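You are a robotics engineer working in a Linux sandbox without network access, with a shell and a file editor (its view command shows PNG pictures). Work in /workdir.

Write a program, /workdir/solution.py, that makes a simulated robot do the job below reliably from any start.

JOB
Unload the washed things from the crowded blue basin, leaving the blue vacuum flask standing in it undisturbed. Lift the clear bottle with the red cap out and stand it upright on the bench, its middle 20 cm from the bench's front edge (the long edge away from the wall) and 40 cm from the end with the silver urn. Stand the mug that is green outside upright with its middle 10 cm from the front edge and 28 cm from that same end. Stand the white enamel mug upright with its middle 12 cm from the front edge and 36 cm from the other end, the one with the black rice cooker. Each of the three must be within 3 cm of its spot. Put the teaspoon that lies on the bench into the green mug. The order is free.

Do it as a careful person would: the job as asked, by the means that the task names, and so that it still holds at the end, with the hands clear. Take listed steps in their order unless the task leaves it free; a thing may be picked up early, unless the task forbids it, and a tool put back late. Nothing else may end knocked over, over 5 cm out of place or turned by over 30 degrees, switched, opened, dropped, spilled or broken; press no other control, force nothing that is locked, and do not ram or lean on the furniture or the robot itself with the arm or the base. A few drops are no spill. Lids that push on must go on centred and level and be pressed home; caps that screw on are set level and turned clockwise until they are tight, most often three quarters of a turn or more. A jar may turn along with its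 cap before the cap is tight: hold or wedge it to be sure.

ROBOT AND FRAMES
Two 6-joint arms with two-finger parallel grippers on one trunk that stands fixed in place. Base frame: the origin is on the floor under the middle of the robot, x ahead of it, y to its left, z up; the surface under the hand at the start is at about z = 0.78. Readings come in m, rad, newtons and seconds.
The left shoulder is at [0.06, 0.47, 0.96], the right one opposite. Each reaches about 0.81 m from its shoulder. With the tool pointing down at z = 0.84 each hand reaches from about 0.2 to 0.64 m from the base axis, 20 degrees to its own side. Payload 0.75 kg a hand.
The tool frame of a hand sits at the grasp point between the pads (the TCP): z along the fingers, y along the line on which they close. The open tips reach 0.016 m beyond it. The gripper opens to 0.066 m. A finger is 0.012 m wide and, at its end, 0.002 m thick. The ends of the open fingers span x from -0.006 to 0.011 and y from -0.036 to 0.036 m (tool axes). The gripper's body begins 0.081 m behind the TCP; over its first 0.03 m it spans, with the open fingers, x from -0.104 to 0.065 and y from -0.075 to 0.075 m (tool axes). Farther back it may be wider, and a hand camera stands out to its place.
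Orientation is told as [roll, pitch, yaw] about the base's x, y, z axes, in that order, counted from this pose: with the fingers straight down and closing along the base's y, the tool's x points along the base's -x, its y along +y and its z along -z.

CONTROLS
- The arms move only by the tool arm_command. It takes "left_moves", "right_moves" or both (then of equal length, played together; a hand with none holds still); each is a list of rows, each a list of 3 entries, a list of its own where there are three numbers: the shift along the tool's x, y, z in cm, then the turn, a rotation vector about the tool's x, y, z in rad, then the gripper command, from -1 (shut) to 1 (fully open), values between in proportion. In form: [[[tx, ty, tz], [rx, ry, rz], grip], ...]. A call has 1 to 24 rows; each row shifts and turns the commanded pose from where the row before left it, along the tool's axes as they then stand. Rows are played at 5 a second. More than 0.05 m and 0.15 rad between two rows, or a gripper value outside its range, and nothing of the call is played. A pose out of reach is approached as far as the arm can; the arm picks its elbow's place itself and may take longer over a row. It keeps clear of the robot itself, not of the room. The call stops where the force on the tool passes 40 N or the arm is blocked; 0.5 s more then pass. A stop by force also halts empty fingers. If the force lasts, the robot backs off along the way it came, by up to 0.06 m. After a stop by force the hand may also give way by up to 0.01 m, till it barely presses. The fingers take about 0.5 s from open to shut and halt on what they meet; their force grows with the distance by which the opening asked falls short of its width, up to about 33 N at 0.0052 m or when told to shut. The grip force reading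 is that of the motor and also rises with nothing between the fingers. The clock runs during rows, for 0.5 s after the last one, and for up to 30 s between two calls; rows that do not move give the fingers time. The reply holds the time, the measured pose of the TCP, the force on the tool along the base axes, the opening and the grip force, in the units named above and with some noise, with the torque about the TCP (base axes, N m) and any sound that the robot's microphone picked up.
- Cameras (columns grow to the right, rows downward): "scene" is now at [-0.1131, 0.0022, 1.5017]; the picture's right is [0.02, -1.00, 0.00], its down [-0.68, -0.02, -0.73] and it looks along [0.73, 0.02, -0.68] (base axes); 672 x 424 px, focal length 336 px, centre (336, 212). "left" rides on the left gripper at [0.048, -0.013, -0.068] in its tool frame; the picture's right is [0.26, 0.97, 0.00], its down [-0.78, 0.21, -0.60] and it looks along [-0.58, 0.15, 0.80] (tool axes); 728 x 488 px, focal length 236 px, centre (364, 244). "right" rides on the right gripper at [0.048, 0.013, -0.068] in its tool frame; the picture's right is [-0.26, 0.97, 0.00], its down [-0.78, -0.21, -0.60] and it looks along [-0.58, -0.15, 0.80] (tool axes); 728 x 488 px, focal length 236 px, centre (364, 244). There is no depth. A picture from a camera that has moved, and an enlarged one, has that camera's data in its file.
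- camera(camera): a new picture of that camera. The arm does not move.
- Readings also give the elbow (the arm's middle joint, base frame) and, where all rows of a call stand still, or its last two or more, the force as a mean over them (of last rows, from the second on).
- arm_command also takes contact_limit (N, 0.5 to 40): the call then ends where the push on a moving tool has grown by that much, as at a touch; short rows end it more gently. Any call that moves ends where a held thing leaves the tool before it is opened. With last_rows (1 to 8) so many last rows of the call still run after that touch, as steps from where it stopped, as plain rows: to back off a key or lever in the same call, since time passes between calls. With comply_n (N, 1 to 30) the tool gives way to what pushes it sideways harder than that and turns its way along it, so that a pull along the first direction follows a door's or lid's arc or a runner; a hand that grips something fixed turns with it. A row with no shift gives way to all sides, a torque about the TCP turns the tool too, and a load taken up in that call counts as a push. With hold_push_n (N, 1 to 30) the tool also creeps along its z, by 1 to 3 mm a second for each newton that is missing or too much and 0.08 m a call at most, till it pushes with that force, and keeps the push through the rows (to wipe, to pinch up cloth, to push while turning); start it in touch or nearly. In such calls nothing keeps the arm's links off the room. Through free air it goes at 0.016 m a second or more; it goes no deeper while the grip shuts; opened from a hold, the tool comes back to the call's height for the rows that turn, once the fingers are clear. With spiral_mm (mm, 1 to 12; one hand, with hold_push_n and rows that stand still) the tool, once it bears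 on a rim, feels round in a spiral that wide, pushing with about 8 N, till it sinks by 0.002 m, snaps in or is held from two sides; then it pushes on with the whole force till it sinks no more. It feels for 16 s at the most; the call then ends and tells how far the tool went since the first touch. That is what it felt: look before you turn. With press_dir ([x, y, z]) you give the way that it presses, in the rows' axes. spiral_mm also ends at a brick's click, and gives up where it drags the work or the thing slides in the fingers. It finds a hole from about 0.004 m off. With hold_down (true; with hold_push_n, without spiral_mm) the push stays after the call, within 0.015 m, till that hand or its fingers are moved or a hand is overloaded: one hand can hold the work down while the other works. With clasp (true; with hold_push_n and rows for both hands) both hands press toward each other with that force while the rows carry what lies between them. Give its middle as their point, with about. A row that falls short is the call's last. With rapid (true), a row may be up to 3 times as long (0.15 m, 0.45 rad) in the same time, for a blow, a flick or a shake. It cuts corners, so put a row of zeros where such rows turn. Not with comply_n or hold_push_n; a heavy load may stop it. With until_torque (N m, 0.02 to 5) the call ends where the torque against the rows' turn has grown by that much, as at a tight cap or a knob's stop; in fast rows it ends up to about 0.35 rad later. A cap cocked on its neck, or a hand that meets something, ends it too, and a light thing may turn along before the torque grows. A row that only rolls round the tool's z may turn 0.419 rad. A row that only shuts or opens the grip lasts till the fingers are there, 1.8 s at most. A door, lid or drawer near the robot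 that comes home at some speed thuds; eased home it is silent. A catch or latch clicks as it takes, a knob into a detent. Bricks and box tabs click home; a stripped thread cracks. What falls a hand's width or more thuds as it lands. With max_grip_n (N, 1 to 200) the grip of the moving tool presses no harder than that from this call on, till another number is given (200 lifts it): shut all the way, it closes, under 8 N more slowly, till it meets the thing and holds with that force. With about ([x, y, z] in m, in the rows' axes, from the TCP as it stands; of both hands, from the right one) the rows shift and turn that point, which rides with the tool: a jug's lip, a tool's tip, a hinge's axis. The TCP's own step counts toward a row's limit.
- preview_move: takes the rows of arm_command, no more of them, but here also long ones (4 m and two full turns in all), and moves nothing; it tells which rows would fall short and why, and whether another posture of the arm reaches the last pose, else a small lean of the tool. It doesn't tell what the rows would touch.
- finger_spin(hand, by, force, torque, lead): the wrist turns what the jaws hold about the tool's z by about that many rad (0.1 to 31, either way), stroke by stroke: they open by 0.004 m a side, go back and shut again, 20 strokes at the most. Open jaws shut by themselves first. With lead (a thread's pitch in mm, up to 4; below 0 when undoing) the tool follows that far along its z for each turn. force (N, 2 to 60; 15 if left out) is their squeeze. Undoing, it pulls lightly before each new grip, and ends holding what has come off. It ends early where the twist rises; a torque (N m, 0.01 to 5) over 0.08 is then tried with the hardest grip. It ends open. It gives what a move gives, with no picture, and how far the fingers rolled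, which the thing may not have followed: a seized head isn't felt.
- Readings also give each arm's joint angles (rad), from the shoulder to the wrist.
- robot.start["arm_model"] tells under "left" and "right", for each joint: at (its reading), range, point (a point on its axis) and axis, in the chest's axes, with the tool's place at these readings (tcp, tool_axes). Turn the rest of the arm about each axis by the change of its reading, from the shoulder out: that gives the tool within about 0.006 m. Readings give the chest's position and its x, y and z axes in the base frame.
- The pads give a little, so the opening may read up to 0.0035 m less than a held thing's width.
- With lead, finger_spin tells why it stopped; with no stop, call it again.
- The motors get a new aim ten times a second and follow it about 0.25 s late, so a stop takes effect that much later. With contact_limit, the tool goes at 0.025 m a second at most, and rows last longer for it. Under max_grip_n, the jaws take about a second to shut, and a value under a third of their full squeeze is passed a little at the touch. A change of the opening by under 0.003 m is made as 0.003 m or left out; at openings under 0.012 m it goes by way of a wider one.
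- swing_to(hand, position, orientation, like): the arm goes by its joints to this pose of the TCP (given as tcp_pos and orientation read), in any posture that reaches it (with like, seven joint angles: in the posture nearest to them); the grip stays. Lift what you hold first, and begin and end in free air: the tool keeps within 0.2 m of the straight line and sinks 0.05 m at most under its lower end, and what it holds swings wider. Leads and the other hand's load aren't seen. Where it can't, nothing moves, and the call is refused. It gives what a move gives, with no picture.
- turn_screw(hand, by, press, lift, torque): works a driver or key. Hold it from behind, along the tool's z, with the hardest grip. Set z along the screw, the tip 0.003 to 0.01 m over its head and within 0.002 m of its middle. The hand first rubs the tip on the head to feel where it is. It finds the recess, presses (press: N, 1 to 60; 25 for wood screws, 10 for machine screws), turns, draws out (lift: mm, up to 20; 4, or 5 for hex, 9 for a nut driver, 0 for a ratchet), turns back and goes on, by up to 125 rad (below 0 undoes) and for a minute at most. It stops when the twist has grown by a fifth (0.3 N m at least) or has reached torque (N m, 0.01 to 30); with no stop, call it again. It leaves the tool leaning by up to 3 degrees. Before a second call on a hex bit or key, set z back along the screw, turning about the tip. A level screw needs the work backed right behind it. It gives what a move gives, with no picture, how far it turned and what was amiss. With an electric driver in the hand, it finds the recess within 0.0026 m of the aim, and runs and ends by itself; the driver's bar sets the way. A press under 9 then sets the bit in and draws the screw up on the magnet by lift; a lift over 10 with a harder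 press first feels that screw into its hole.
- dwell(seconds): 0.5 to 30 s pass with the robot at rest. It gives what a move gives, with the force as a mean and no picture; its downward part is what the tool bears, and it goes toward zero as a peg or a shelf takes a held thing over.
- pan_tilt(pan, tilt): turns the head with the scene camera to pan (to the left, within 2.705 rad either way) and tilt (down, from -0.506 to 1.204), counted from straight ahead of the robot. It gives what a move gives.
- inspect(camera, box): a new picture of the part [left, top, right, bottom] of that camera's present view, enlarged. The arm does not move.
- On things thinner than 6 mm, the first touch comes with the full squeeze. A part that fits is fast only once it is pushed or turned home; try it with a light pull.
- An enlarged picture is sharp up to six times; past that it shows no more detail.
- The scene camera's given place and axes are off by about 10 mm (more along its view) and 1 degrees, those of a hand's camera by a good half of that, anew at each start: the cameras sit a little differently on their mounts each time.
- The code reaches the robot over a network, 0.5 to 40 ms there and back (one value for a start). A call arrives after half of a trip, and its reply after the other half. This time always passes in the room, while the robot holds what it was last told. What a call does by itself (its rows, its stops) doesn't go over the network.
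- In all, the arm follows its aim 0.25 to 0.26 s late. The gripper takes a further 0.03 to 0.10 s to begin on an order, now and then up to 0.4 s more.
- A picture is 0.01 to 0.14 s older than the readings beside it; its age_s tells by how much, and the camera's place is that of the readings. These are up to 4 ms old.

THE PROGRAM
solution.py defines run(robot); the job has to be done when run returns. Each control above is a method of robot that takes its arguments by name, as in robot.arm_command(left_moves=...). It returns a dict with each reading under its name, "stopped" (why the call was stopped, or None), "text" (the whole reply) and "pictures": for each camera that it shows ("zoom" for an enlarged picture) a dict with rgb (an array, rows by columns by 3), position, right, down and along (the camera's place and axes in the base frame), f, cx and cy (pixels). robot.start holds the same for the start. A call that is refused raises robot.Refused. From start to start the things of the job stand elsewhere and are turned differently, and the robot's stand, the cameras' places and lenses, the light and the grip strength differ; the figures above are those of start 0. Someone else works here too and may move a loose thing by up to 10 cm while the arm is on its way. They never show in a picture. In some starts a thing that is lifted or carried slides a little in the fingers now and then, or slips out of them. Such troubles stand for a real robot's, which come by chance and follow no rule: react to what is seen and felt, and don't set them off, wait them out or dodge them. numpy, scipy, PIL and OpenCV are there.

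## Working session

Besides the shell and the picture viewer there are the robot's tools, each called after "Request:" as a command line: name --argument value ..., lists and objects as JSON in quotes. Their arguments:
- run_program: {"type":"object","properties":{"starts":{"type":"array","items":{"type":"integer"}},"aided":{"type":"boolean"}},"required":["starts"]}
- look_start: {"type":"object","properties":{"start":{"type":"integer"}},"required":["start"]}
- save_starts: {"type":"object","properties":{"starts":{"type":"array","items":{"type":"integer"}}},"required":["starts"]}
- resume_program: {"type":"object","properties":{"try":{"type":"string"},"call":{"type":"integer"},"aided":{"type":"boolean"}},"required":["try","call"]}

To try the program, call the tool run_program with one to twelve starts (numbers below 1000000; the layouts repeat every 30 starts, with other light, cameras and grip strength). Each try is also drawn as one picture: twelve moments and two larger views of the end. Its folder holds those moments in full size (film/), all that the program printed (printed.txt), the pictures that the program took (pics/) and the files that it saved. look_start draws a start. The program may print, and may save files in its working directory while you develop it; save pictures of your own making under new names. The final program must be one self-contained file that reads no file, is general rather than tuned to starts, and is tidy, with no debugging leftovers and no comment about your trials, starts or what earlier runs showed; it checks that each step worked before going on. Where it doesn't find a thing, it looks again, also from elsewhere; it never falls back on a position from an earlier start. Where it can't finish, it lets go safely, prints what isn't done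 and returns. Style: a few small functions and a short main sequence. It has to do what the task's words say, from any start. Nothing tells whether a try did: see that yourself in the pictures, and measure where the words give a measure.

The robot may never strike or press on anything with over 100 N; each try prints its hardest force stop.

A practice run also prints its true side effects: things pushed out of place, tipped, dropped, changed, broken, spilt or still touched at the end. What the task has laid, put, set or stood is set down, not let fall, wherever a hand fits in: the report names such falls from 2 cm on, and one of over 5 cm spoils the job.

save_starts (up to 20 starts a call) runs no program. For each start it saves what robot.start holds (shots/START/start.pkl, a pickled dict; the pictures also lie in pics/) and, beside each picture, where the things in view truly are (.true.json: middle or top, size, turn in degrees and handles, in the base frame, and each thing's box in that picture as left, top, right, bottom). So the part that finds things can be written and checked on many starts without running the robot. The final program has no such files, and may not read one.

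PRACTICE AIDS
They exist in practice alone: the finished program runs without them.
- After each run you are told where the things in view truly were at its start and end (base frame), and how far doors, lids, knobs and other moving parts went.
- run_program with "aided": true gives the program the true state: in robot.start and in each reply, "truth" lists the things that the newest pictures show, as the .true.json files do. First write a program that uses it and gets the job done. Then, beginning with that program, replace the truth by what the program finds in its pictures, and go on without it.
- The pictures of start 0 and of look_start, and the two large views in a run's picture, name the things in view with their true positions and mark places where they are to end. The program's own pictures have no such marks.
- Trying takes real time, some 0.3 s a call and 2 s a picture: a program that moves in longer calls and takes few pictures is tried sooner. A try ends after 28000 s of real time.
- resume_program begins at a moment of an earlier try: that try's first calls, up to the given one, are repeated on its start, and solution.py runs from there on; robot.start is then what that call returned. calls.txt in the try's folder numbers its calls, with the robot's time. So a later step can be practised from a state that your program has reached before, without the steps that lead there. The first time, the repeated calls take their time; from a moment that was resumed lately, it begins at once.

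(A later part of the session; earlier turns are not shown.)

Request:
run_program --starts '[121,122,123,128,130,133,135,136,137,142,147,148]' --aided true

```text
start 121: the program ran to its end; ended at 453 s after 218 calls; force stops 0; side effects: none; picture: runs/031_start121/film.png
truly, at the start (base frame, m): water bottle middle [0.339, 0.035, 0.889], turned 180.0 degrees; tea bench top [0.535, -0.05, 0.78], turned -90.0 degrees; mug middle [0.439, 0.007, 0.831], turned -90.0 degrees; enamel mug middle [0.344, -0.105, 0.824], turned 90.0 degrees; teaspoon middle [0.291, 0.172, 0.787], turned -11.0 degrees; vacuum flask middle [0.449, -0.125, 0.91], turned 180.0 degrees; flask cup middle [0.449, -0.125, 1.016], turned 180.0 degrees; basin middle [0.394, -0.05, 0.855], turned -90.0 degrees; urn tap lever middle [0.52, 0.4, 0.953], turned to 0.0 degrees (shut 0.0, open 60.0); water jug middle [0.659, 0.08, 0.885], turned -90.0 degrees
truly, at the end (base frame, m): water bottle middle [0.426, 0.201, 0.885], turned -150.0 degrees; tea bench top [0.535, -0.05, 0.78], turned -90.0 degrees; mug middle [0.334, 0.314, 0.827], turned -42.0 degrees; enamel mug middle [0.353, -0.337, 0.82], turned -1.0 degrees; teaspoon middle [0.311, 0.308, 0.85], turned 63.0 degrees; vacuum flask middle [0.449, -0.125, 0.91], turned 180.0 degrees; urn lid middle [0.676, 0.4, 1.187], turned -90.0 degrees; urn tap lever middle [0.52, 0.4, 0.953], turned to 0.0 degrees (shut 0.0, open 60.0); rice cooker lid middle [0.648, -0.5, 0.995], turned -90.0 degrees; flask cup middle [0.449, -0.125, 1.016], turned 180.0 degrees
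truly, parts that move: urn tap lever turns from 0 (shut) to 60 (open) degrees: 0 at the start, 0 to 0 on the way, 0 at the end; urn heat dial turns from 180 (shut) to 0 (open) degrees: 180 at the start, 180 to 180 on the way, 180 at the end; rice cooker heat dial turns from 210 (shut) to 0 (open) degrees: 210 at the start, 210 to 210 on the way, 210 at the end

start 122: the program ran to its end; ended at 660 s after 318 calls; force stops 0; side effects: none; picture: runs/031_start122/film.png
truly, at the start (base frame, m): water bottle middle [0.438, -0.015, 0.889], turned 180.0 degrees; tea bench top [0.635, -0.1, 0.78], turned -90.0 degrees; mug middle [0.538, -0.043, 0.831], turned -90.0 degrees; enamel mug middle [0.443, -0.155, 0.824], turned 90.0 degrees; teaspoon middle [0.383, 0.14, 0.787], turned 180.0 degrees; vacuum flask middle [0.548, -0.175, 0.91], turned 180.0 degrees; flask cup middle [0.548, -0.175, 1.016], turned 180.0 degrees; basin middle [0.493, -0.1, 0.855], turned -90.0 degrees
truly, at the end (base frame, m): water bottle middle [0.518, 0.149, 0.885], turned -150.0 degrees; tea bench top [0.635, -0.1, 0.78], turned -90.0 degrees; mug middle [0.429, 0.264, 0.827], turned -33.0 degrees; enamel mug middle [0.455, -0.399, 0.82], turned -47.0 degrees; teaspoon middle [0.425, 0.293, 0.851], turned -123.0 degrees; vacuum flask middle [0.548, -0.175, 0.91], turned 180.0 degrees; urn lid middle [0.776, 0.35, 1.187], turned -90.0 degrees; urn tap lever middle [0.62, 0.35, 0.953], turned to 0.0 degrees (shut 0.0, open 60.0); flask cup middle [0.548, -0.175, 1.016], turned 180.0 degrees
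truly, parts that move: urn tap lever turns from 0 (shut) to 60 (open) degrees: 0 at the start, 0 to 0 on the way, 0 at the end; urn heat dial turns from 180 (shut) to 0 (open) degrees: 180 at the start, 180 to 180 on the way, 180 at the end; rice cooker heat dial turns from 210 (shut) to 0 (open) degrees: 210 at the start, 210 to 210 on the way, 210 at the end
the left arm stopped in row 9 (left hand): the held thing left the tool; the commanded pose is now the measured one
the teaspoon did not get to its place

start 123: the program ran to its end; ended at 522 s after 260 calls; force stops 0; side effects: none; picture: runs/031_start123/film.png
truly, at the start (base frame, m): water bottle middle [0.465, -0.004, 0.889], turned 180.0 degrees; tea bench top [0.635, -0.05, 0.78], turned -90.0 degrees; mug middle [0.565, -0.032, 0.831], turned -90.0 degrees; enamel mug middle [0.47, -0.144, 0.824], turned 90.0 degrees; teaspoon middle [0.388, 0.135, 0.787], turned -167.0 degrees; vacuum flask middle [0.575, -0.164, 0.91], turned -180.0 degrees; flask cup middle [0.575, -0.164, 1.016], turned 180.0 degrees; basin middle [0.52, -0.089, 0.855], turned -90.0 degrees; urn tap lever middle [0.62, 0.4, 0.953], turned to 0.0 degrees (shut 0.0, open 60.0)
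truly, at the end (base frame, m): water bottle middle [0.524, 0.195, 0.885], turned -167.0 degrees; tea bench top [0.635, -0.05, 0.78], turned -90.0 degrees; mug middle [0.43, 0.305, 0.827], turned -74.0 degrees; enamel mug middle [0.456, -0.343, 0.82], turned -8.0 degrees; teaspoon middle [0.438, 0.342, 0.851], turned -140.0 degrees; vacuum flask middle [0.575, -0.164, 0.91], turned -180.0 degrees; urn lid middle [0.776, 0.4, 1.187], turned -90.0 degrees; urn tap lever middle [0.62, 0.4, 0.953], turned to 0.0 degrees (shut 0.0, open 60.0); flask cup middle [0.575, -0.164, 1.016], turned -180.0 degrees
truly, parts that move: urn tap lever turns from 0 (shut) to 60 (open) degrees: 0 at the start, 0 to 0 on the way, 0 at the end; urn heat dial turns from 180 (shut) to 0 (open) degrees: 180 at the start, 180 to 180 on the way, 180 at the end; rice cooker heat dial turns from 210 (shut) to 0 (open) degrees: 210 at the start, 210 to 210 on the way, 210 at the end
the left hand does not see the green mug where it was

start 128: the program ran to its end; ended at 560 s after 316 calls; force stops 0; side effects: none; picture: runs/031_start128/film.png
truly, at the start (base frame, m): water bottle middle [0.465, 0.064, 0.889], turned 180.0 degrees; tea bench top [0.635, -0.05, 0.78], turned -90.0 degrees; mug middle [0.565, 0.036, 0.831], turned -90.0 degrees; enamel mug middle [0.47, -0.076, 0.824], turned 90.0 degrees; teaspoon middle [0.354, 0.287, 0.787], turned -99.0 degrees; vacuum flask middle [0.575, -0.096, 0.91], turned 180.0 degrees; flask cup middle [0.575, -0.096, 1.016], turned 180.0 degrees; basin middle [0.52, -0.021, 0.855], turned -90.0 degrees; urn tap lever middle [0.62, 0.4, 0.953], turned to 0.0 degrees (shut 0.0, open 60.0)
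truly, at the end (base frame, m): water bottle middle [0.531, 0.203, 0.885], turned -180.0 degrees; tea bench top [0.635, -0.05, 0.78], turned -90.0 degrees; mug middle [0.442, 0.317, 0.827], turned -28.0 degrees; enamel mug middle [0.452, -0.33, 0.82], turned 67.0 degrees; teaspoon middle [0.434, 0.345, 0.851], turned -117.0 degrees; vacuum flask middle [0.575, -0.096, 0.91], turned 180.0 degrees; urn lid middle [0.776, 0.4, 1.187], turned -90.0 degrees; urn tap lever middle [0.62, 0.4, 0.953], turned to 0.0 degrees (shut 0.0, open 60.0)
truly, parts that move: urn tap lever turns from 0 (shut) to 60 (open) degrees: 0 at the start, 0 to 0 on the way, 0 at the end; urn heat dial turns from 180 (shut) to 0 (open) degrees: 180 at the start, 180 to 180 on the way, 180 at the end; rice cooker heat dial turns from 210 (shut) to 0 (open) degrees: 210 at the start, 210 to 210 on the way, 210 at the end
the bench's edges are not clear in the picture
the bench's edges are not clear in the picture

start 130: the program ran to its end; ended at 514 s after 265 calls; force stops 0; side effects: none; picture: runs/031_start130/film.png
truly, at the start (base frame, m): water bottle middle [0.465, 0.047, 0.889], turned 180.0 degrees; tea bench top [0.635, 0.0, 0.78], turned -90.0 degrees; mug middle [0.565, 0.019, 0.831], turned -90.0 degrees; enamel mug middle [0.47, -0.093, 0.824], turned 90.0 degrees; teaspoon middle [0.418, 0.177, 0.787], turned -177.0 degrees; vacuum flask middle [0.575, -0.113, 0.91], turned -180.0 degrees; flask cup middle [0.575, -0.113, 1.016], turned 180.0 degrees; basin middle [0.52, -0.038, 0.855], turned -90.0 degrees; urn tap lever middle [0.62, 0.45, 0.953], turned to 0.0 degrees (shut 0.0, open 60.0)
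truly, at the end (base frame, m): water bottle middle [0.527, 0.249, 0.885], turned -164.0 degrees; tea bench top [0.635, 0.0, 0.78], turned -90.0 degrees; mug middle [0.426, 0.36, 0.827], turned -56.0 degrees; enamel mug middle [0.444, -0.298, 0.82], turned -114.0 degrees; teaspoon middle [0.426, 0.395, 0.851], turned -121.0 degrees; vacuum flask middle [0.575, -0.113, 0.91], turned -180.0 degrees; urn lid middle [0.776, 0.45, 1.187], turned -90.0 degrees; urn tap lever middle [0.62, 0.45, 0.953], turned to 0.0 degrees (shut 0.0, open 60.0)
truly, parts that move: urn tap lever turns from 0 (shut) to 60 (open) degrees: 0 at the start, 0 to 0 on the way, 0 at the end; urn heat dial turns from 180 (shut) to 0 (open) degrees: 180 at the start, 180 to 180 on the way, 180 at the end; rice cooker heat dial turns from 210 (shut) to 0 (open) degrees: 210 at the start, 210 to 210 on the way, 210 at the end

start 133: the program ran to its end; ended at 536 s after 268 calls; force stops 0; side effects: none; picture: runs/031_start133/film.png
truly, at the start (base frame, m): water bottle middle [0.415, 0.011, 0.889], turned 180.0 degrees; tea bench top [0.585, -0.1, 0.78], turned -90.0 degrees; mug middle [0.515, -0.017, 0.831], turned -90.0 degrees; enamel mug middle [0.42, -0.129, 0.824], turned 90.0 degrees; teaspoon middle [0.328, 0.157, 0.787], turned -18.0 degrees; vacuum flask middle [0.525, -0.149, 0.91], turned 180.0 degrees; flask cup middle [0.525, -0.149, 1.016], turned 180.0 degrees; basin middle [0.47, -0.074, 0.855], turned -90.0 degrees; urn tap lever middle [0.57, 0.35, 0.953], turned to 0.0 degrees (shut 0.0, open 60.0)
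truly, at the end (base frame, m): water bottle middle [0.476, 0.158, 0.885], turned 175.0 degrees; tea bench top [0.585, -0.1, 0.78], turned -90.0 degrees; mug middle [0.376, 0.263, 0.827], turned -15.0 degrees; enamel mug middle [0.409, -0.384, 0.82], turned 8.0 degrees; teaspoon middle [0.347, 0.246, 0.852], turned 63.0 degrees; vacuum flask middle [0.525, -0.149, 0.91], turned 180.0 degrees; urn lid middle [0.726, 0.35, 1.187], turned -90.0 degrees; urn tap lever middle [0.57, 0.35, 0.953], turned to 0.0 degrees (shut 0.0, open 60.0); flask cup middle [0.525, -0.149, 1.016], turned 180.0 degrees; rice cooker lid middle [0.698, -0.55, 0.995], turned -90.0 degrees
truly, parts that move: urn tap lever turns from 0 (shut) to 60 (open) degrees: 0 at the start, 0 to 0 on the way, 0 at the end; urn heat dial turns from 180 (shut) to 0 (open) degrees: 180 at the start, 180 to 180 on the way, 180 at the end; rice cooker heat dial turns from 210 (shut) to 0 (open) degrees: 210 at the start, 210 to 210 on the way, 210 at the end
the left arm stopped in row 7 (left hand): the held thing left the tool; the commanded pose is now the measured one
the bottle did not get to its place
the left arm stopped in row 5 (left hand): the held thing left the tool; the commanded pose is now the measured one
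the bottle did not get to its place

start 135: the program ran to its end; ended at 452 s after 221 calls; force stops 0; side effects: none; picture: runs/031_start135/film.png
truly, at the start (base frame, m): water bottle middle [0.415, -0.054, 0.889], turned 180.0 degrees; tea bench top [0.585, -0.1, 0.78], turned -90.0 degrees; mug middle [0.515, -0.082, 0.831], turned -90.0 degrees; enamel mug middle [0.42, -0.194, 0.824], turned 90.0 degrees; teaspoon middle [0.346, 0.116, 0.787], turned -21.0 degrees; vacuum flask middle [0.525, -0.214, 0.91], turned -180.0 degrees; flask cup middle [0.525, -0.214, 1.016], turned 180.0 degrees; basin middle [0.47, -0.139, 0.855], turned -90.0 degrees; urn tap lever middle [0.57, 0.35, 0.953], turned to 0.0 degrees (shut 0.0, open 60.0)
truly, at the end (base frame, m): water bottle middle [0.483, 0.144, 0.885], turned -164.0 degrees; tea bench top [0.585, -0.1, 0.78], turned -90.0 degrees; mug middle [0.386, 0.269, 0.827], turned -5.0 degrees; enamel mug middle [0.405, -0.393, 0.82], turned -15.0 degrees; teaspoon middle [0.355, 0.254, 0.85], turned 50.0 degrees; vacuum flask middle [0.525, -0.214, 0.91], turned -180.0 degrees; urn lid middle [0.726, 0.35, 1.187], turned -90.0 degrees; flask cup middle [0.525, -0.214, 1.016], turned -180.0 degrees; urn tap lever middle [0.57, 0.35, 0.953], turned to 0.0 degrees (shut 0.0, open 60.0); rice cooker lid middle [0.698, -0.55, 0.995], turned -90.0 degrees
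truly, parts that move: urn tap lever turns from 0 (shut) to 60 (open) degrees: 0 at the start, 0 to 0 on the way, 0 at the end; urn heat dial turns from 180 (shut) to 0 (open) degrees: 180 at the start, 180 to 180 on the way, 180 at the end; rice cooker heat dial turns from 210 (shut) to 0 (open) degrees: 210 at the start, 210 to 210 on the way, 210 at the end

start 136: the program ran to its end; ended at 755 s after 374 calls; force stops 0; side effects: none; picture: runs/031_start136/film.png
truly, at the start (base frame, m): water bottle middle [0.465, 0.005, 0.889], turned 180.0 degrees; tea bench top [0.635, -0.1, 0.78], turned -90.0 degrees; mug middle [0.565, -0.023, 0.831], turned -90.0 degrees; enamel mug middle [0.47, -0.135, 0.824], turned 90.0 degrees; teaspoon middle [0.349, 0.211, 0.787], turned -87.0 degrees; vacuum flask middle [0.575, -0.155, 0.91], turned -180.0 degrees; flask cup middle [0.575, -0.155, 1.016], turned 180.0 degrees; basin middle [0.52, -0.08, 0.855], turned -90.0 degrees; urn tap lever middle [0.62, 0.35, 0.953], turned to 0.0 degrees (shut 0.0, open 60.0)
truly, at the end (base frame, m): water bottle middle [0.527, 0.142, 0.885], turned 180.0 degrees; tea bench top [0.635, -0.1, 0.78], turned -90.0 degrees; mug middle [0.431, 0.262, 0.827], turned -79.0 degrees; enamel mug middle [0.45, -0.396, 0.82], turned -53.0 degrees; teaspoon middle [0.447, 0.294, 0.852], turned -144.0 degrees; vacuum flask middle [0.575, -0.155, 0.91], turned 180.0 degrees; urn lid middle [0.776, 0.35, 1.187], turned -90.0 degrees; urn tap lever middle [0.62, 0.35, 0.953], turned to 0.0 degrees (shut 0.0, open 60.0); flask cup middle [0.575, -0.155, 1.016], turned 180.0 degrees
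truly, parts that move: urn tap lever turns from 0 (shut) to 60 (open) degrees: 0 at the start, 0 to 0 on the way, 0 at the end; urn heat dial turns from 180 (shut) to 0 (open) degrees: 180 at the start, 180 to 180 on the way, 180 at the end; rice cooker heat dial turns from 210 (shut) to 0 (open) degrees: 210 at the start, 210 to 210 on the way, 210 at the end
the left hand does not see the green mug where it was
the left hand does not see the green mug where it was
the left hand does not see the green mug where it was
the left hand does not see the green mug where it was
the left hand does not see the green mug where it was
the left hand does not see the green mug where it was
the left hand does not see the green mug where it was
the left hand does not see the green mug where it was
the left hand does not see the green mug where it was

start 137: the program ran to its end; ended at 529 s after 283 calls; force stops 0; side effects: none; picture: runs/031_start137/film.png
truly, at the start (base frame, m): water bottle middle [0.465, 0.06, 0.889], turned 180.0 degrees; tea bench top [0.635, 0.0, 0.78], turned -90.0 degrees; mug middle [0.565, 0.032, 0.831], turned -90.0 degrees; enamel mug middle [0.47, -0.08, 0.824], turned 90.0 degrees; teaspoon middle [0.381, 0.242, 0.787], turned -43.0 degrees; vacuum flask middle [0.575, -0.1, 0.91], turned 180.0 degrees; flask cup middle [0.575, -0.1, 1.016], turned 180.0 degrees; basin middle [0.52, -0.025, 0.855], turned -90.0 degrees; urn tap lever middle [0.62, 0.45, 0.953], turned to 0.0 degrees (shut 0.0, open 60.0)
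truly, at the end (base frame, m): water bottle middle [0.513, 0.257, 0.885], turned -169.0 degrees; tea bench top [0.635, 0.0, 0.78], turned -90.0 degrees; mug middle [0.437, 0.367, 0.827], turned -12.0 degrees; enamel mug middle [0.443, -0.3, 0.82], turned -78.0 degrees; teaspoon middle [0.431, 0.394, 0.853], turned -113.0 degrees; vacuum flask middle [0.575, -0.1, 0.91], turned 180.0 degrees; urn lid middle [0.776, 0.45, 1.187], turned -90.0 degrees; urn tap lever middle [0.62, 0.45, 0.953], turned to 0.0 degrees (shut 0.0, open 60.0)
truly, parts that move: urn tap lever turns from 0 (shut) to 60 (open) degrees: 0 at the start, 0 to 0 on the way, 0 at the end; urn heat dial turns from 180 (shut) to 0 (open) degrees: 180 at the start, 180 to 180 on the way, 180 at the end; rice cooker heat dial turns from 210 (shut) to 0 (open) degrees: 210 at the start, 210 to 210 on the way, 210 at the end
the bench's edges are not clear in the picture
the left arm stopped in row 3 (left hand): the held thing left the tool; the commanded pose is now the measured one
the bottle did not get to its place
the left arm stopped in row 3 (left hand): the held thing left the tool; the commanded pose is now the measured one
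the bottle did not get to its place

start 142: the program ran to its end; ended at 524 s after 264 calls; force stops 0; side effects: none; picture: runs/031_start142/film.png
truly, at the start (base frame, m): water bottle middle [0.415, 0.11, 0.889], turned 180.0 degrees; tea bench top [0.585, 0.0, 0.78], turned -90.0 degrees; mug middle [0.515, 0.082, 0.831], turned -90.0 degrees; enamel mug middle [0.42, -0.03, 0.824], turned 90.0 degrees; teaspoon middle [0.36, 0.265, 0.787], turned 180.0 degrees; vacuum flask middle [0.525, -0.05, 0.91], turned 180.0 degrees; flask cup middle [0.525, -0.05, 1.016], turned 180.0 degrees; basin middle [0.47, 0.025, 0.855], turned -90.0 degrees; urn tap lever middle [0.57, 0.45, 0.953], turned to 0.0 degrees (shut 0.0, open 60.0)
truly, at the end (base frame, m): water bottle middle [0.475, 0.249, 0.885], turned -179.0 degrees; tea bench top [0.585, 0.0, 0.78], turned -90.0 degrees; mug middle [0.381, 0.362, 0.827], turned -67.0 degrees; enamel mug middle [0.396, -0.286, 0.82], turned 30.0 degrees; teaspoon middle [0.388, 0.396, 0.851], turned -125.0 degrees; vacuum flask middle [0.525, -0.05, 0.91], turned 180.0 degrees; urn lid middle [0.726, 0.45, 1.187], turned -90.0 degrees; urn tap lever middle [0.57, 0.45, 0.953], turned to 0.0 degrees (shut 0.0, open 60.0); rice cooker lid middle [0.698, -0.45, 0.995], turned -90.0 degrees
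truly, parts that move: urn tap lever turns from 0 (shut) to 60 (open) degrees: 0 at the start, 0 to 0 on the way, 0 at the end; urn heat dial turns from 180 (shut) to 0 (open) degrees: 180 at the start, 180 to 180 on the way, 180 at the end; rice cooker heat dial turns from 210 (shut) to 0 (open) degrees: 210 at the start, 210 to 210 on the way, 210 at the end
the right hand does not see the enamel mug where it was

start 147: the program ran to its end; ended at 489 s after 239 calls; force stops 0; side effects: none; picture: runs/031_start147/film.png
truly, at the start (base frame, m): water bottle middle [0.465, -0.003, 0.889], turned 180.0 degrees; tea bench top [0.635, -0.05, 0.78], turned -90.0 degrees; mug middle [0.565, -0.031, 0.831], turned -90.0 degrees; enamel mug middle [0.47, -0.143, 0.824], turned 90.0 degrees; teaspoon middle [0.39, 0.189, 0.787], turned 43.0 degrees; vacuum flask middle [0.575, -0.163, 0.91], turned 180.0 degrees; flask cup middle [0.575, -0.163, 1.016], turned 180.0 degrees; basin middle [0.52, -0.088, 0.855], turned -90.0 degrees
truly, at the end (base frame, m): water bottle middle [0.537, 0.199, 0.885], turned -150.0 degrees; tea bench top [0.635, -0.05, 0.78], turned -90.0 degrees; mug middle [0.427, 0.317, 0.827], turned 8.0 degrees; enamel mug middle [0.461, -0.338, 0.82], turned -12.0 degrees; teaspoon middle [0.397, 0.299, 0.85], turned 60.0 degrees; vacuum flask middle [0.575, -0.163, 0.91], turned 180.0 degrees; urn tap lever middle [0.62, 0.4, 0.953], turned to 0.0 degrees (shut 0.0, open 60.0); urn lid middle [0.776, 0.4, 1.187], turned -90.0 degrees; flask cup middle [0.575, -0.163, 1.016], turned 180.0 degrees
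truly, parts that move: urn tap lever turns from 0 (shut) to 60 (open) degrees: 0 at the start, 0 to 0 on the way, 0 at the end; urn heat dial turns from 180 (shut) to 0 (open) degrees: 180 at the start, 180 to 180 on the way, 180 at the end; rice cooker heat dial turns from 210 (shut) to 0 (open) degrees: 210 at the start, 210 to 210 on the way, 210 at the end
the left hand does not see the teaspoon where it was

start 148: the program ran to its end; ended at 476 s after 227 calls; force stops 0; side effects: none; picture: runs/031_start148/film.png
truly, at the start (base frame, m): water bottle middle [0.415, 0.062, 0.889], turned 180.0 degrees; tea bench top [0.585, -0.05, 0.78], turned -90.0 degrees; mug middle [0.515, 0.034, 0.831], turned -90.0 degrees; enamel mug middle [0.42, -0.078, 0.824], turned 90.0 degrees; teaspoon middle [0.36, 0.198, 0.787], turned -6.0 degrees; vacuum flask middle [0.525, -0.098, 0.91], turned -180.0 degrees; flask cup middle [0.525, -0.098, 1.016], turned 180.0 degrees; urn tap lever middle [0.57, 0.4, 0.953], turned to 0.0 degrees (shut 0.0, open 60.0); basin middle [0.47, -0.023, 0.855], turned -90.0 degrees; urn heat dial middle [0.617, 0.46, 0.831], turned to 180.0 degrees (shut 180.0, open 0.0); urn lid middle [0.726, 0.4, 1.187], turned -90.0 degrees
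truly, at the end (base frame, m): water bottle middle [0.481, 0.201, 0.885], turned -153.0 degrees; tea bench top [0.585, -0.05, 0.78], turned -90.0 degrees; mug middle [0.373, 0.339, 0.827], turned 74.0 degrees; enamel mug middle [0.402, -0.335, 0.82], turned 6.0 degrees; teaspoon middle [0.372, 0.299, 0.851], turned 88.0 degrees; vacuum flask middle [0.525, -0.098, 0.91], turned -180.0 degrees; urn lid middle [0.726, 0.4, 1.187], turned -90.0 degrees; urn tap lever middle [0.57, 0.4, 0.953], turned to 0.0 degrees (shut 0.0, open 60.0); rice cooker lid middle [0.698, -0.5, 0.995], turned -90.0 degrees
truly, parts that move: urn tap lever turns from 0 (shut) to 60 (open) degrees: 0 at the start, 0 to 0 on the way, 0 at the end; urn heat dial turns from 180 (shut) to 0 (open) degrees: 180 at the start, 180 to 180 on the way, 180 at the end; rice cooker heat dial turns from 210 (shut) to 0 (open) degrees: 210 at the start, 210 to 210 on the way, 210 at the end
```

```bash
cd /workdir; ls; ls runs | tail -20; cat build.sh; wc -l src/*
```

```text
__pycache__
build.sh
dev
pics
runs
shots
solution.py
src
start0
025_start92
025_start93
026_start65
026_start92
027_start92
028_start65
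029_start65
030_start129
031_start121
031_start122
031_start123
031_start128
031_start130
031_start133
031_start135
031_start136
031_start137
031_start142
031_start147
031_start148
#!/bin/sh
cd /workdir
if [ "$1" = final ]; then cat src/*.py > solution.py; else cat src/*.py dev/wrap.py > solution.py; fi
python -m py_compile solution.py && wc -l solution.py
   99 src/1_geom.py
  195 src/2_vision.py
  211 src/3_things.py
  405 src/4_plan.py
  312 src/6_main.py
 1222 total
```

```bash
cd /workdir; cat src/1_geom.py src/2_vision.py
```

```text
"""Unload the bottle and the two mugs from the basin and put the teaspoon into the green mug.

Poses are 4 x 4 matrices, in metres; most functions also take stacks of them. They are given in the
bench's frame: the origin is the middle of its front edge, x points to the wall and y to the urn's end.
"""
from collections import Counter, namedtuple
from contextlib import suppress
from itertools import cycle, product

import cv2
import numpy as np
from numpy.linalg import inv
from scipy.interpolate import BSpline, make_interp_spline
from scipy.ndimage import gaussian_filter, gaussian_filter1d
from scipy.optimize import least_squares
from scipy.signal import correlate, find_peaks
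from scipy.spatial.transform import Rotation

BENCH_Z, BENCH_LENGTH, BENCH_DEPTH = 0.78, 1.30, 0.62
BASIN_CORE = np.array([0.072, 0.092])  # half sides of the rectangle that the walls run round
BASIN_HEIGHT, BASIN_FLOOR = 0.15, 0.004
SIDE = {"left": 1, "right": -1}
WIDE_OPEN = 0.066
PADS = np.array([0.0025, 0, 0.008])  # middle of the finger pads in the tool frame
UP = np.array([0, 0, 1.0])


class Trouble(Exception):
    """A step did not work out."""


def call(robot, control, **arguments):
    try:
        return getattr(robot, control)(**arguments)
    except robot.Refused as refusal:
        raise Trouble(f"{control} was refused: {refusal}") from refusal


# ---------------------------------------------------------------- geometry

def length(vectors):
    return np.linalg.norm(vectors, axis=-1)


def unit(vector):
    return vector / length(vector)


def grid(*ranges):
    return np.array(list(product(*ranges)), float)


def shift(vector):
    pose = np.tile(np.eye(4), np.shape(vector)[:-1] + (1, 1))
    pose[..., :3, 3] = vector
    return pose


def turn(axis, angle=1.0):
    """Rotation about the axis "x", "y" or "z", or by a rotation vector."""
    vector = np.multiply.outer(angle, np.eye(3)["xyz".index(axis)] if isinstance(axis, str) else axis)
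    pose = shift(0 * vector)
    pose[..., :3, :3] = Rotation.from_rotvec(vector.reshape(-1, 3)).as_matrix().reshape(vector.shape + (3,))
    return pose


def steps(start, goal):
    """Shift and rotation vector that lead from one pose to another."""
    twist = goal[..., :3, :3] @ np.swapaxes(start[..., :3, :3], -1, -2)
    twist = Rotation.from_matrix(twist.reshape(-1, 3, 3)).as_rotvec().reshape(twist.shape[:-1])
    return np.concatenate([(goal - start)[..., :3, 3], twist], -1)


def stepped(start, step):
    return shift(start[:3, 3] + step[..., :3]) @ turn(step[..., 3:]) @ shift(-start[:3, 3]) @ start


def carry(pose, points):
    """Points given in the frame of a pose, as seen from outside it."""
    return points @ np.swapaxes(pose[..., :3, :3], -1, -2) + pose[..., None, :3, 3]


def yaw_of(pose):
    return np.arctan2(pose[1, 0], pose[0, 0])


def fan(angles):
    return np.stack([np.cos(angles), np.sin(angles)], -1)


def ring(radius, z, count=24):
    return np.column_stack([radius * fan(np.arange(count) * 2 * np.pi / count), np.full(count, z)])


def pointing(yaw=0.0, tilt=0.0, lean=0.0, roll=0.0):
    """Tool pose with the pads at the origin, fingers down; tilt swings them forward, lean to the left."""
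    return turn("z", yaw) @ turn("x", lean) @ turn("y", np.pi - tilt) @ turn("z", roll) @ shift(-PADS)


# ---------------------------------------------------------------- seeing

class View:
    """A picture, balanced to the room's own beige; frame carries its camera's stated pose to the true one."""

    def __init__(self, picture, beige=1.0, frame=np.eye(4)):
        self.beige, self.frame = beige, frame
        self.rgb = (picture["rgb"] / beige + 6).astype(np.float32)
        self.origin = frame[:3, :3] @ picture["position"] + frame[:3, 3]
        self.axes = frame[:3, :3] @ np.column_stack([picture[k] for k in ("right", "down", "along")])
        self.focal = picture["f"]
        self.centre = np.array([picture["cx"], picture["cy"]]) - 0.5
        r, g, b = cv2.split(cv2.GaussianBlur(self.rgb, (0, 0), 0.7))
        self.grey = (r + g + b) / np.percentile(r + g + b, 90)
        self.light = np.log(self.rgb[..., 0])  # in red light, white stands out from blue and green
        self.red = r > 1.9 * np.maximum(g, b)
        self.green = g > 1.3 * np.maximum(r, b)
        self.blue = (b > 1.7 * r) & (b > 1.3 * g)
        self.dark = (self.grey < 0.52) & ~self.blue & ~self.green & ~self.red
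        self.white = (self.grey > 0.52) & (b > 1.08 * r) & (b < 1.6 * r) & ~self.green
        self.taken = np.zeros_like(self.red)  # by the fingers and by things that have been found

    def project(self, points):
        local = (points - self.origin) @ self.axes
        return self.centre + self.focal * local[..., :2] / np.maximum(local[..., 2:], 1e-3)

    def covers(self, points):
        pixels = self.project(points)
        return ((pixels > 0) & (pixels < self.grey.shape[::-1])).all(-1)

    def silhouette(self, points):
        mask = np.zeros(self.grey.shape, np.uint8)
        ahead = points[(points - self.origin) @ self.axes[:, 2] > 0.005]
        if len(ahead):
            cv2.fillConvexPoly(mask, cv2.convexHull(np.int32(self.project(ahead).round())), 1)
        return mask > 0

    def on_level(self, pixels, z):
        """Where the rays through these pixels reach the height z."""
        rays = (pixels - self.centre) / self.focal @ self.axes[:, :2].T + self.axes[:, 2]
        return self.origin + rays * (z - self.origin[2]) / rays[..., 2:]

    def sample(self, image, points):
        """Values of an image of this view at points of the room."""
        pixels = self.project(points).astype(np.float32).reshape(len(points), -1, 2)
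        values = cv2.remap(np.float32(image), pixels, None, cv2.INTER_LINEAR, borderMode=cv2.BORDER_REPLICATE)
        return values.reshape(points.shape[:-1] + image.shape[2:])


def enlarged(robot, scene, points):
    """A new, enlarged view of the part of the scene camera's view that holds these points."""
    pixels = scene.project(points)
    box = np.clip([pixels.min(0) - 8, pixels.max(0) + 8], 0, scene.grey.shape[::-1])
    reply = call(robot, "inspect", camera="scene", box=np.int32(box).ravel().tolist())
    return View(reply["pictures"]["zoom"], scene.beige, scene.frame)


def beige_of(picture):
    """Colour of the wall or the bench, which fill the brighter part of the picture."""
    pixels = picture["rgb"].reshape(-1, 3).astype(float)
    colour = np.median(pixels[pixels.sum(1) > np.percentile(pixels.sum(1), 70)], axis=0)
    return colour / colour.mean()


def best_of(finds):
    return max(finds, key=lambda find: find[0], default=(0, np.zeros(3)))


def blobs(mask, least=30):
    """Pixels of each patch of a mask, the largest first."""
    mask = cv2.morphologyEx(np.uint8(mask), cv2.MORPH_OPEN, cv2.getStructuringElement(cv2.MORPH_CROSS, (3, 3)))
    _, labels, stats, _ = cv2.connectedComponentsWithStats(mask)
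    order = 1 + np.argsort(-stats[1:, cv2.CC_STAT_AREA])
    return [np.argwhere(labels == k)[:, ::-1] for k in order if stats[k, cv2.CC_STAT_AREA] >= least]


def patch(middle, half, step):
    """A level square of points."""
    ticks = np.arange(-round(half / step), round(half / step) + 1) * step
    x, y = np.meshgrid(ticks, ticks, indexing="ij")
    return middle + np.stack([x, y, 0 * x], -1)


def fit_outline(view, model, guess, parts):
    """Fit model(parameters), a list of point sets, to the extents of blobs; parts are (pixels, directions)."""
    extents = [(pixels @ ways.T).max(0, initial=-1e4) + 0.3 for pixels, ways in parts]

    def misfit(parameters):
        return np.concatenate([(view.project(points) @ ways.T).max(0) - extent
                               for points, (_, ways), extent in zip(model(parameters), parts, extents)])

    fit = least_squares(misfit, guess, x_scale=0.01, loss="soft_l1", max_nfev=60)
    return fit.x, np.abs(fit.fun).mean()


def sharpened(view, points, inward):
    """Points near an edge, moved across it to where the picture brightens most."""
    band = points + np.linspace(-0.007, 0.007, 57)[:, None, None] * inward
    rise = gaussian_filter1d(view.sample(view.grey, band), 2, axis=0, order=1)
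    weight = np.maximum(rise, 1e-6)[..., None] ** 4
    return (band * weight).sum(0) / weight.sum(0)


def bench_edge(robot, view, axis, outside, inside, along):
    """Pixels of a straight edge of the bench top, searched from outside to inside along x or y."""
    across = np.linspace(outside, inside, int(abs(inside - outside) / 0.001))
    slopes = np.linspace(-0.1, 0.1, 81)
    points = np.full((len(slopes), len(across), len(along), 3), BENCH_Z)
    points[..., axis] = across[:, None] + slopes[:, None, None] * (along - along.mean())
    points[..., 1 - axis] = along
    rise = gaussian_filter1d(view.sample(view.grey, points), 1.5, axis=1, order=1)
    score = np.tanh(rise / 0.012).mean(2)
    place = max(find_peaks(score.max(0), height=0.8 * score.max())[0], default=0)
    slope = score[:, place].argmax()
    found = points[slope, place][(rise[slope, place] > 0.004) & view.covers(points[slope, place])]
    if len(found) < 9:
        raise Trouble("an edge of the bench is not in sight")
    inward = np.eye(3)[axis] * np.sign(inside - outside)
    parts = [sharpened(enlarged(robot, view, part), part, inward) for part in np.array_split(found, 3)]
    return view.project(np.concatenate(parts))


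def fit_bench(robot, picture):
    """The bench's pose in the base frame, and the frame for this camera's views that squares up the top."""
    view, half = View(picture), BENCH_LENGTH / 2
    front = bench_edge(robot, view, 0, 0.15, 0.5, np.linspace(-0.5, 0.5, 90))
    x = view.on_level(front, BENCH_Z)[:, 0].mean()
    left = bench_edge(robot, view, 1, 0.85, 0.4, x + np.linspace(0.02, 0.45, 70))
    y = view.on_level(left, BENCH_Z)[:, 1].mean() - half
    right = bench_edge(robot, view, 1, y - half - 0.08, y - half + 0.07, x + np.linspace(0.02, 0.47, 100))
    back = bench_edge(robot, view, 0, x + BENCH_DEPTH + 0.08, x + BENCH_DEPTH - 0.07, y + np.linspace(-0.33, 0.33, 60))
    edges = [(front, 0, 0), (back, 0, BENCH_DEPTH), (left, 1, half), (right, 1, -half)]

    def bench(p):
        return shift([p[4], p[5], BENCH_Z]) @ turn("z", p[6])

    def misfit(p):
        view.origin, view.axes = picture["position"] + p[0] * UP, turn(p[1:4])[:3, :3] @ axes
        gaps = [carry(inv(bench(p)), view.on_level(pixels, BENCH_Z))[:, axis] - place
                for pixels, axis, place in edges]
        return np.concatenate([np.concatenate(gaps) / 0.002, p[:1] / 0.012, p[1:4] / 0.02, p[6:] / 0.005])

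    axes = view.axes
    fit = least_squares(misfit, [0, 0, 0, 0, x, y, 0], loss="soft_l1", x_scale=0.01)
    if np.abs(misfit(fit.x)).mean() > 0.6:
        raise Trouble("the bench's edges are not clear in the picture")
    frame = inv(bench(fit.x)) @ shift(view.origin) @ turn(fit.x[1:4]) @ shift(-np.array(picture["position"]))
    return shift([-0.65 * fit.x[0], 0, 0]) @ bench(fit.x), frame  # the camera is off mostly along its view


def fit_fingertips(view, tool):
    """How far a hand camera sits from its stated place, in tool axes, from the open fingertips."""
    fingers = np.concatenate([np.zeros((0, 2)), *blobs(view.dark, 5000)])
    tips, parts = [], []
    for side in (1, -1):
        tips.append(grid((-0.002, 0.007), (side * 0.033, side * 0.0345), (0.016,)))
        tip, root = view.project(carry(tool, np.array([tips[-1].mean(0), [0, side * 0.045, -0.02]])))
        ways = fan(np.arctan2(*(tip - root)[::-1]) + np.linspace(-0.8, 0.8, 9))
        parts.append((fingers[length(fingers - tip) < 65], ways))
    offset, error = fit_outline(view, lambda p: [carry(tool, tip - p) for tip in tips], np.zeros(3), parts)
    if error > 1.2:
        raise Trouble("the fingertips are not clear in the picture")
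    return offset


def basin_ring(out, z):
    """Points that run round the basin's core, so far out of it."""
    return ring(out, z, 48) + np.sign(ring(1, 0, 48)) * [*BASIN_CORE, 0]


def find_basin(view):
    lip = np.concatenate([basin_ring(0.088, BASIN_HEIGHT) * [0.985, 0.985, 1], basin_ring(0.088, BASIN_HEIGHT - 0.009)])
    ways = fan(np.linspace(-np.pi - 0.5, 0.5, 40))

    def basin(p):
        return shift([p[0], p[1], 0]) @ turn("z", p[2])

    for pixels in blobs(view.blue, 2000):
        x, y, _ = view.on_level(pixels.mean(0), BASIN_HEIGHT)
        place, error = fit_outline(view, lambda p: [carry(basin(p), lip)], [x, y, 0], [(pixels, ways)])
        if error / view.focal < 0.004:
            return basin(place)
    raise Trouble("the basin is not in sight")


def find_flask(view, basin):
    """The flask's foot, from the black cup on top of it."""
    feet = patch(basin[:3, 3] + BASIN_FLOOR * UP, 0.11, 0.002).reshape(-1, 3)
    cup = np.concatenate([ring(0.034, 0.203), ring(0.028, 0.261), ring(0.015, 0.23)])
    score = view.sample(view.dark, feet[:, None] + cup).mean(1)
    if score.max() < 0.7:
        raise Trouble("the flask is not in sight")
    return feet[score > score.max() - 0.03].mean(0)
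```

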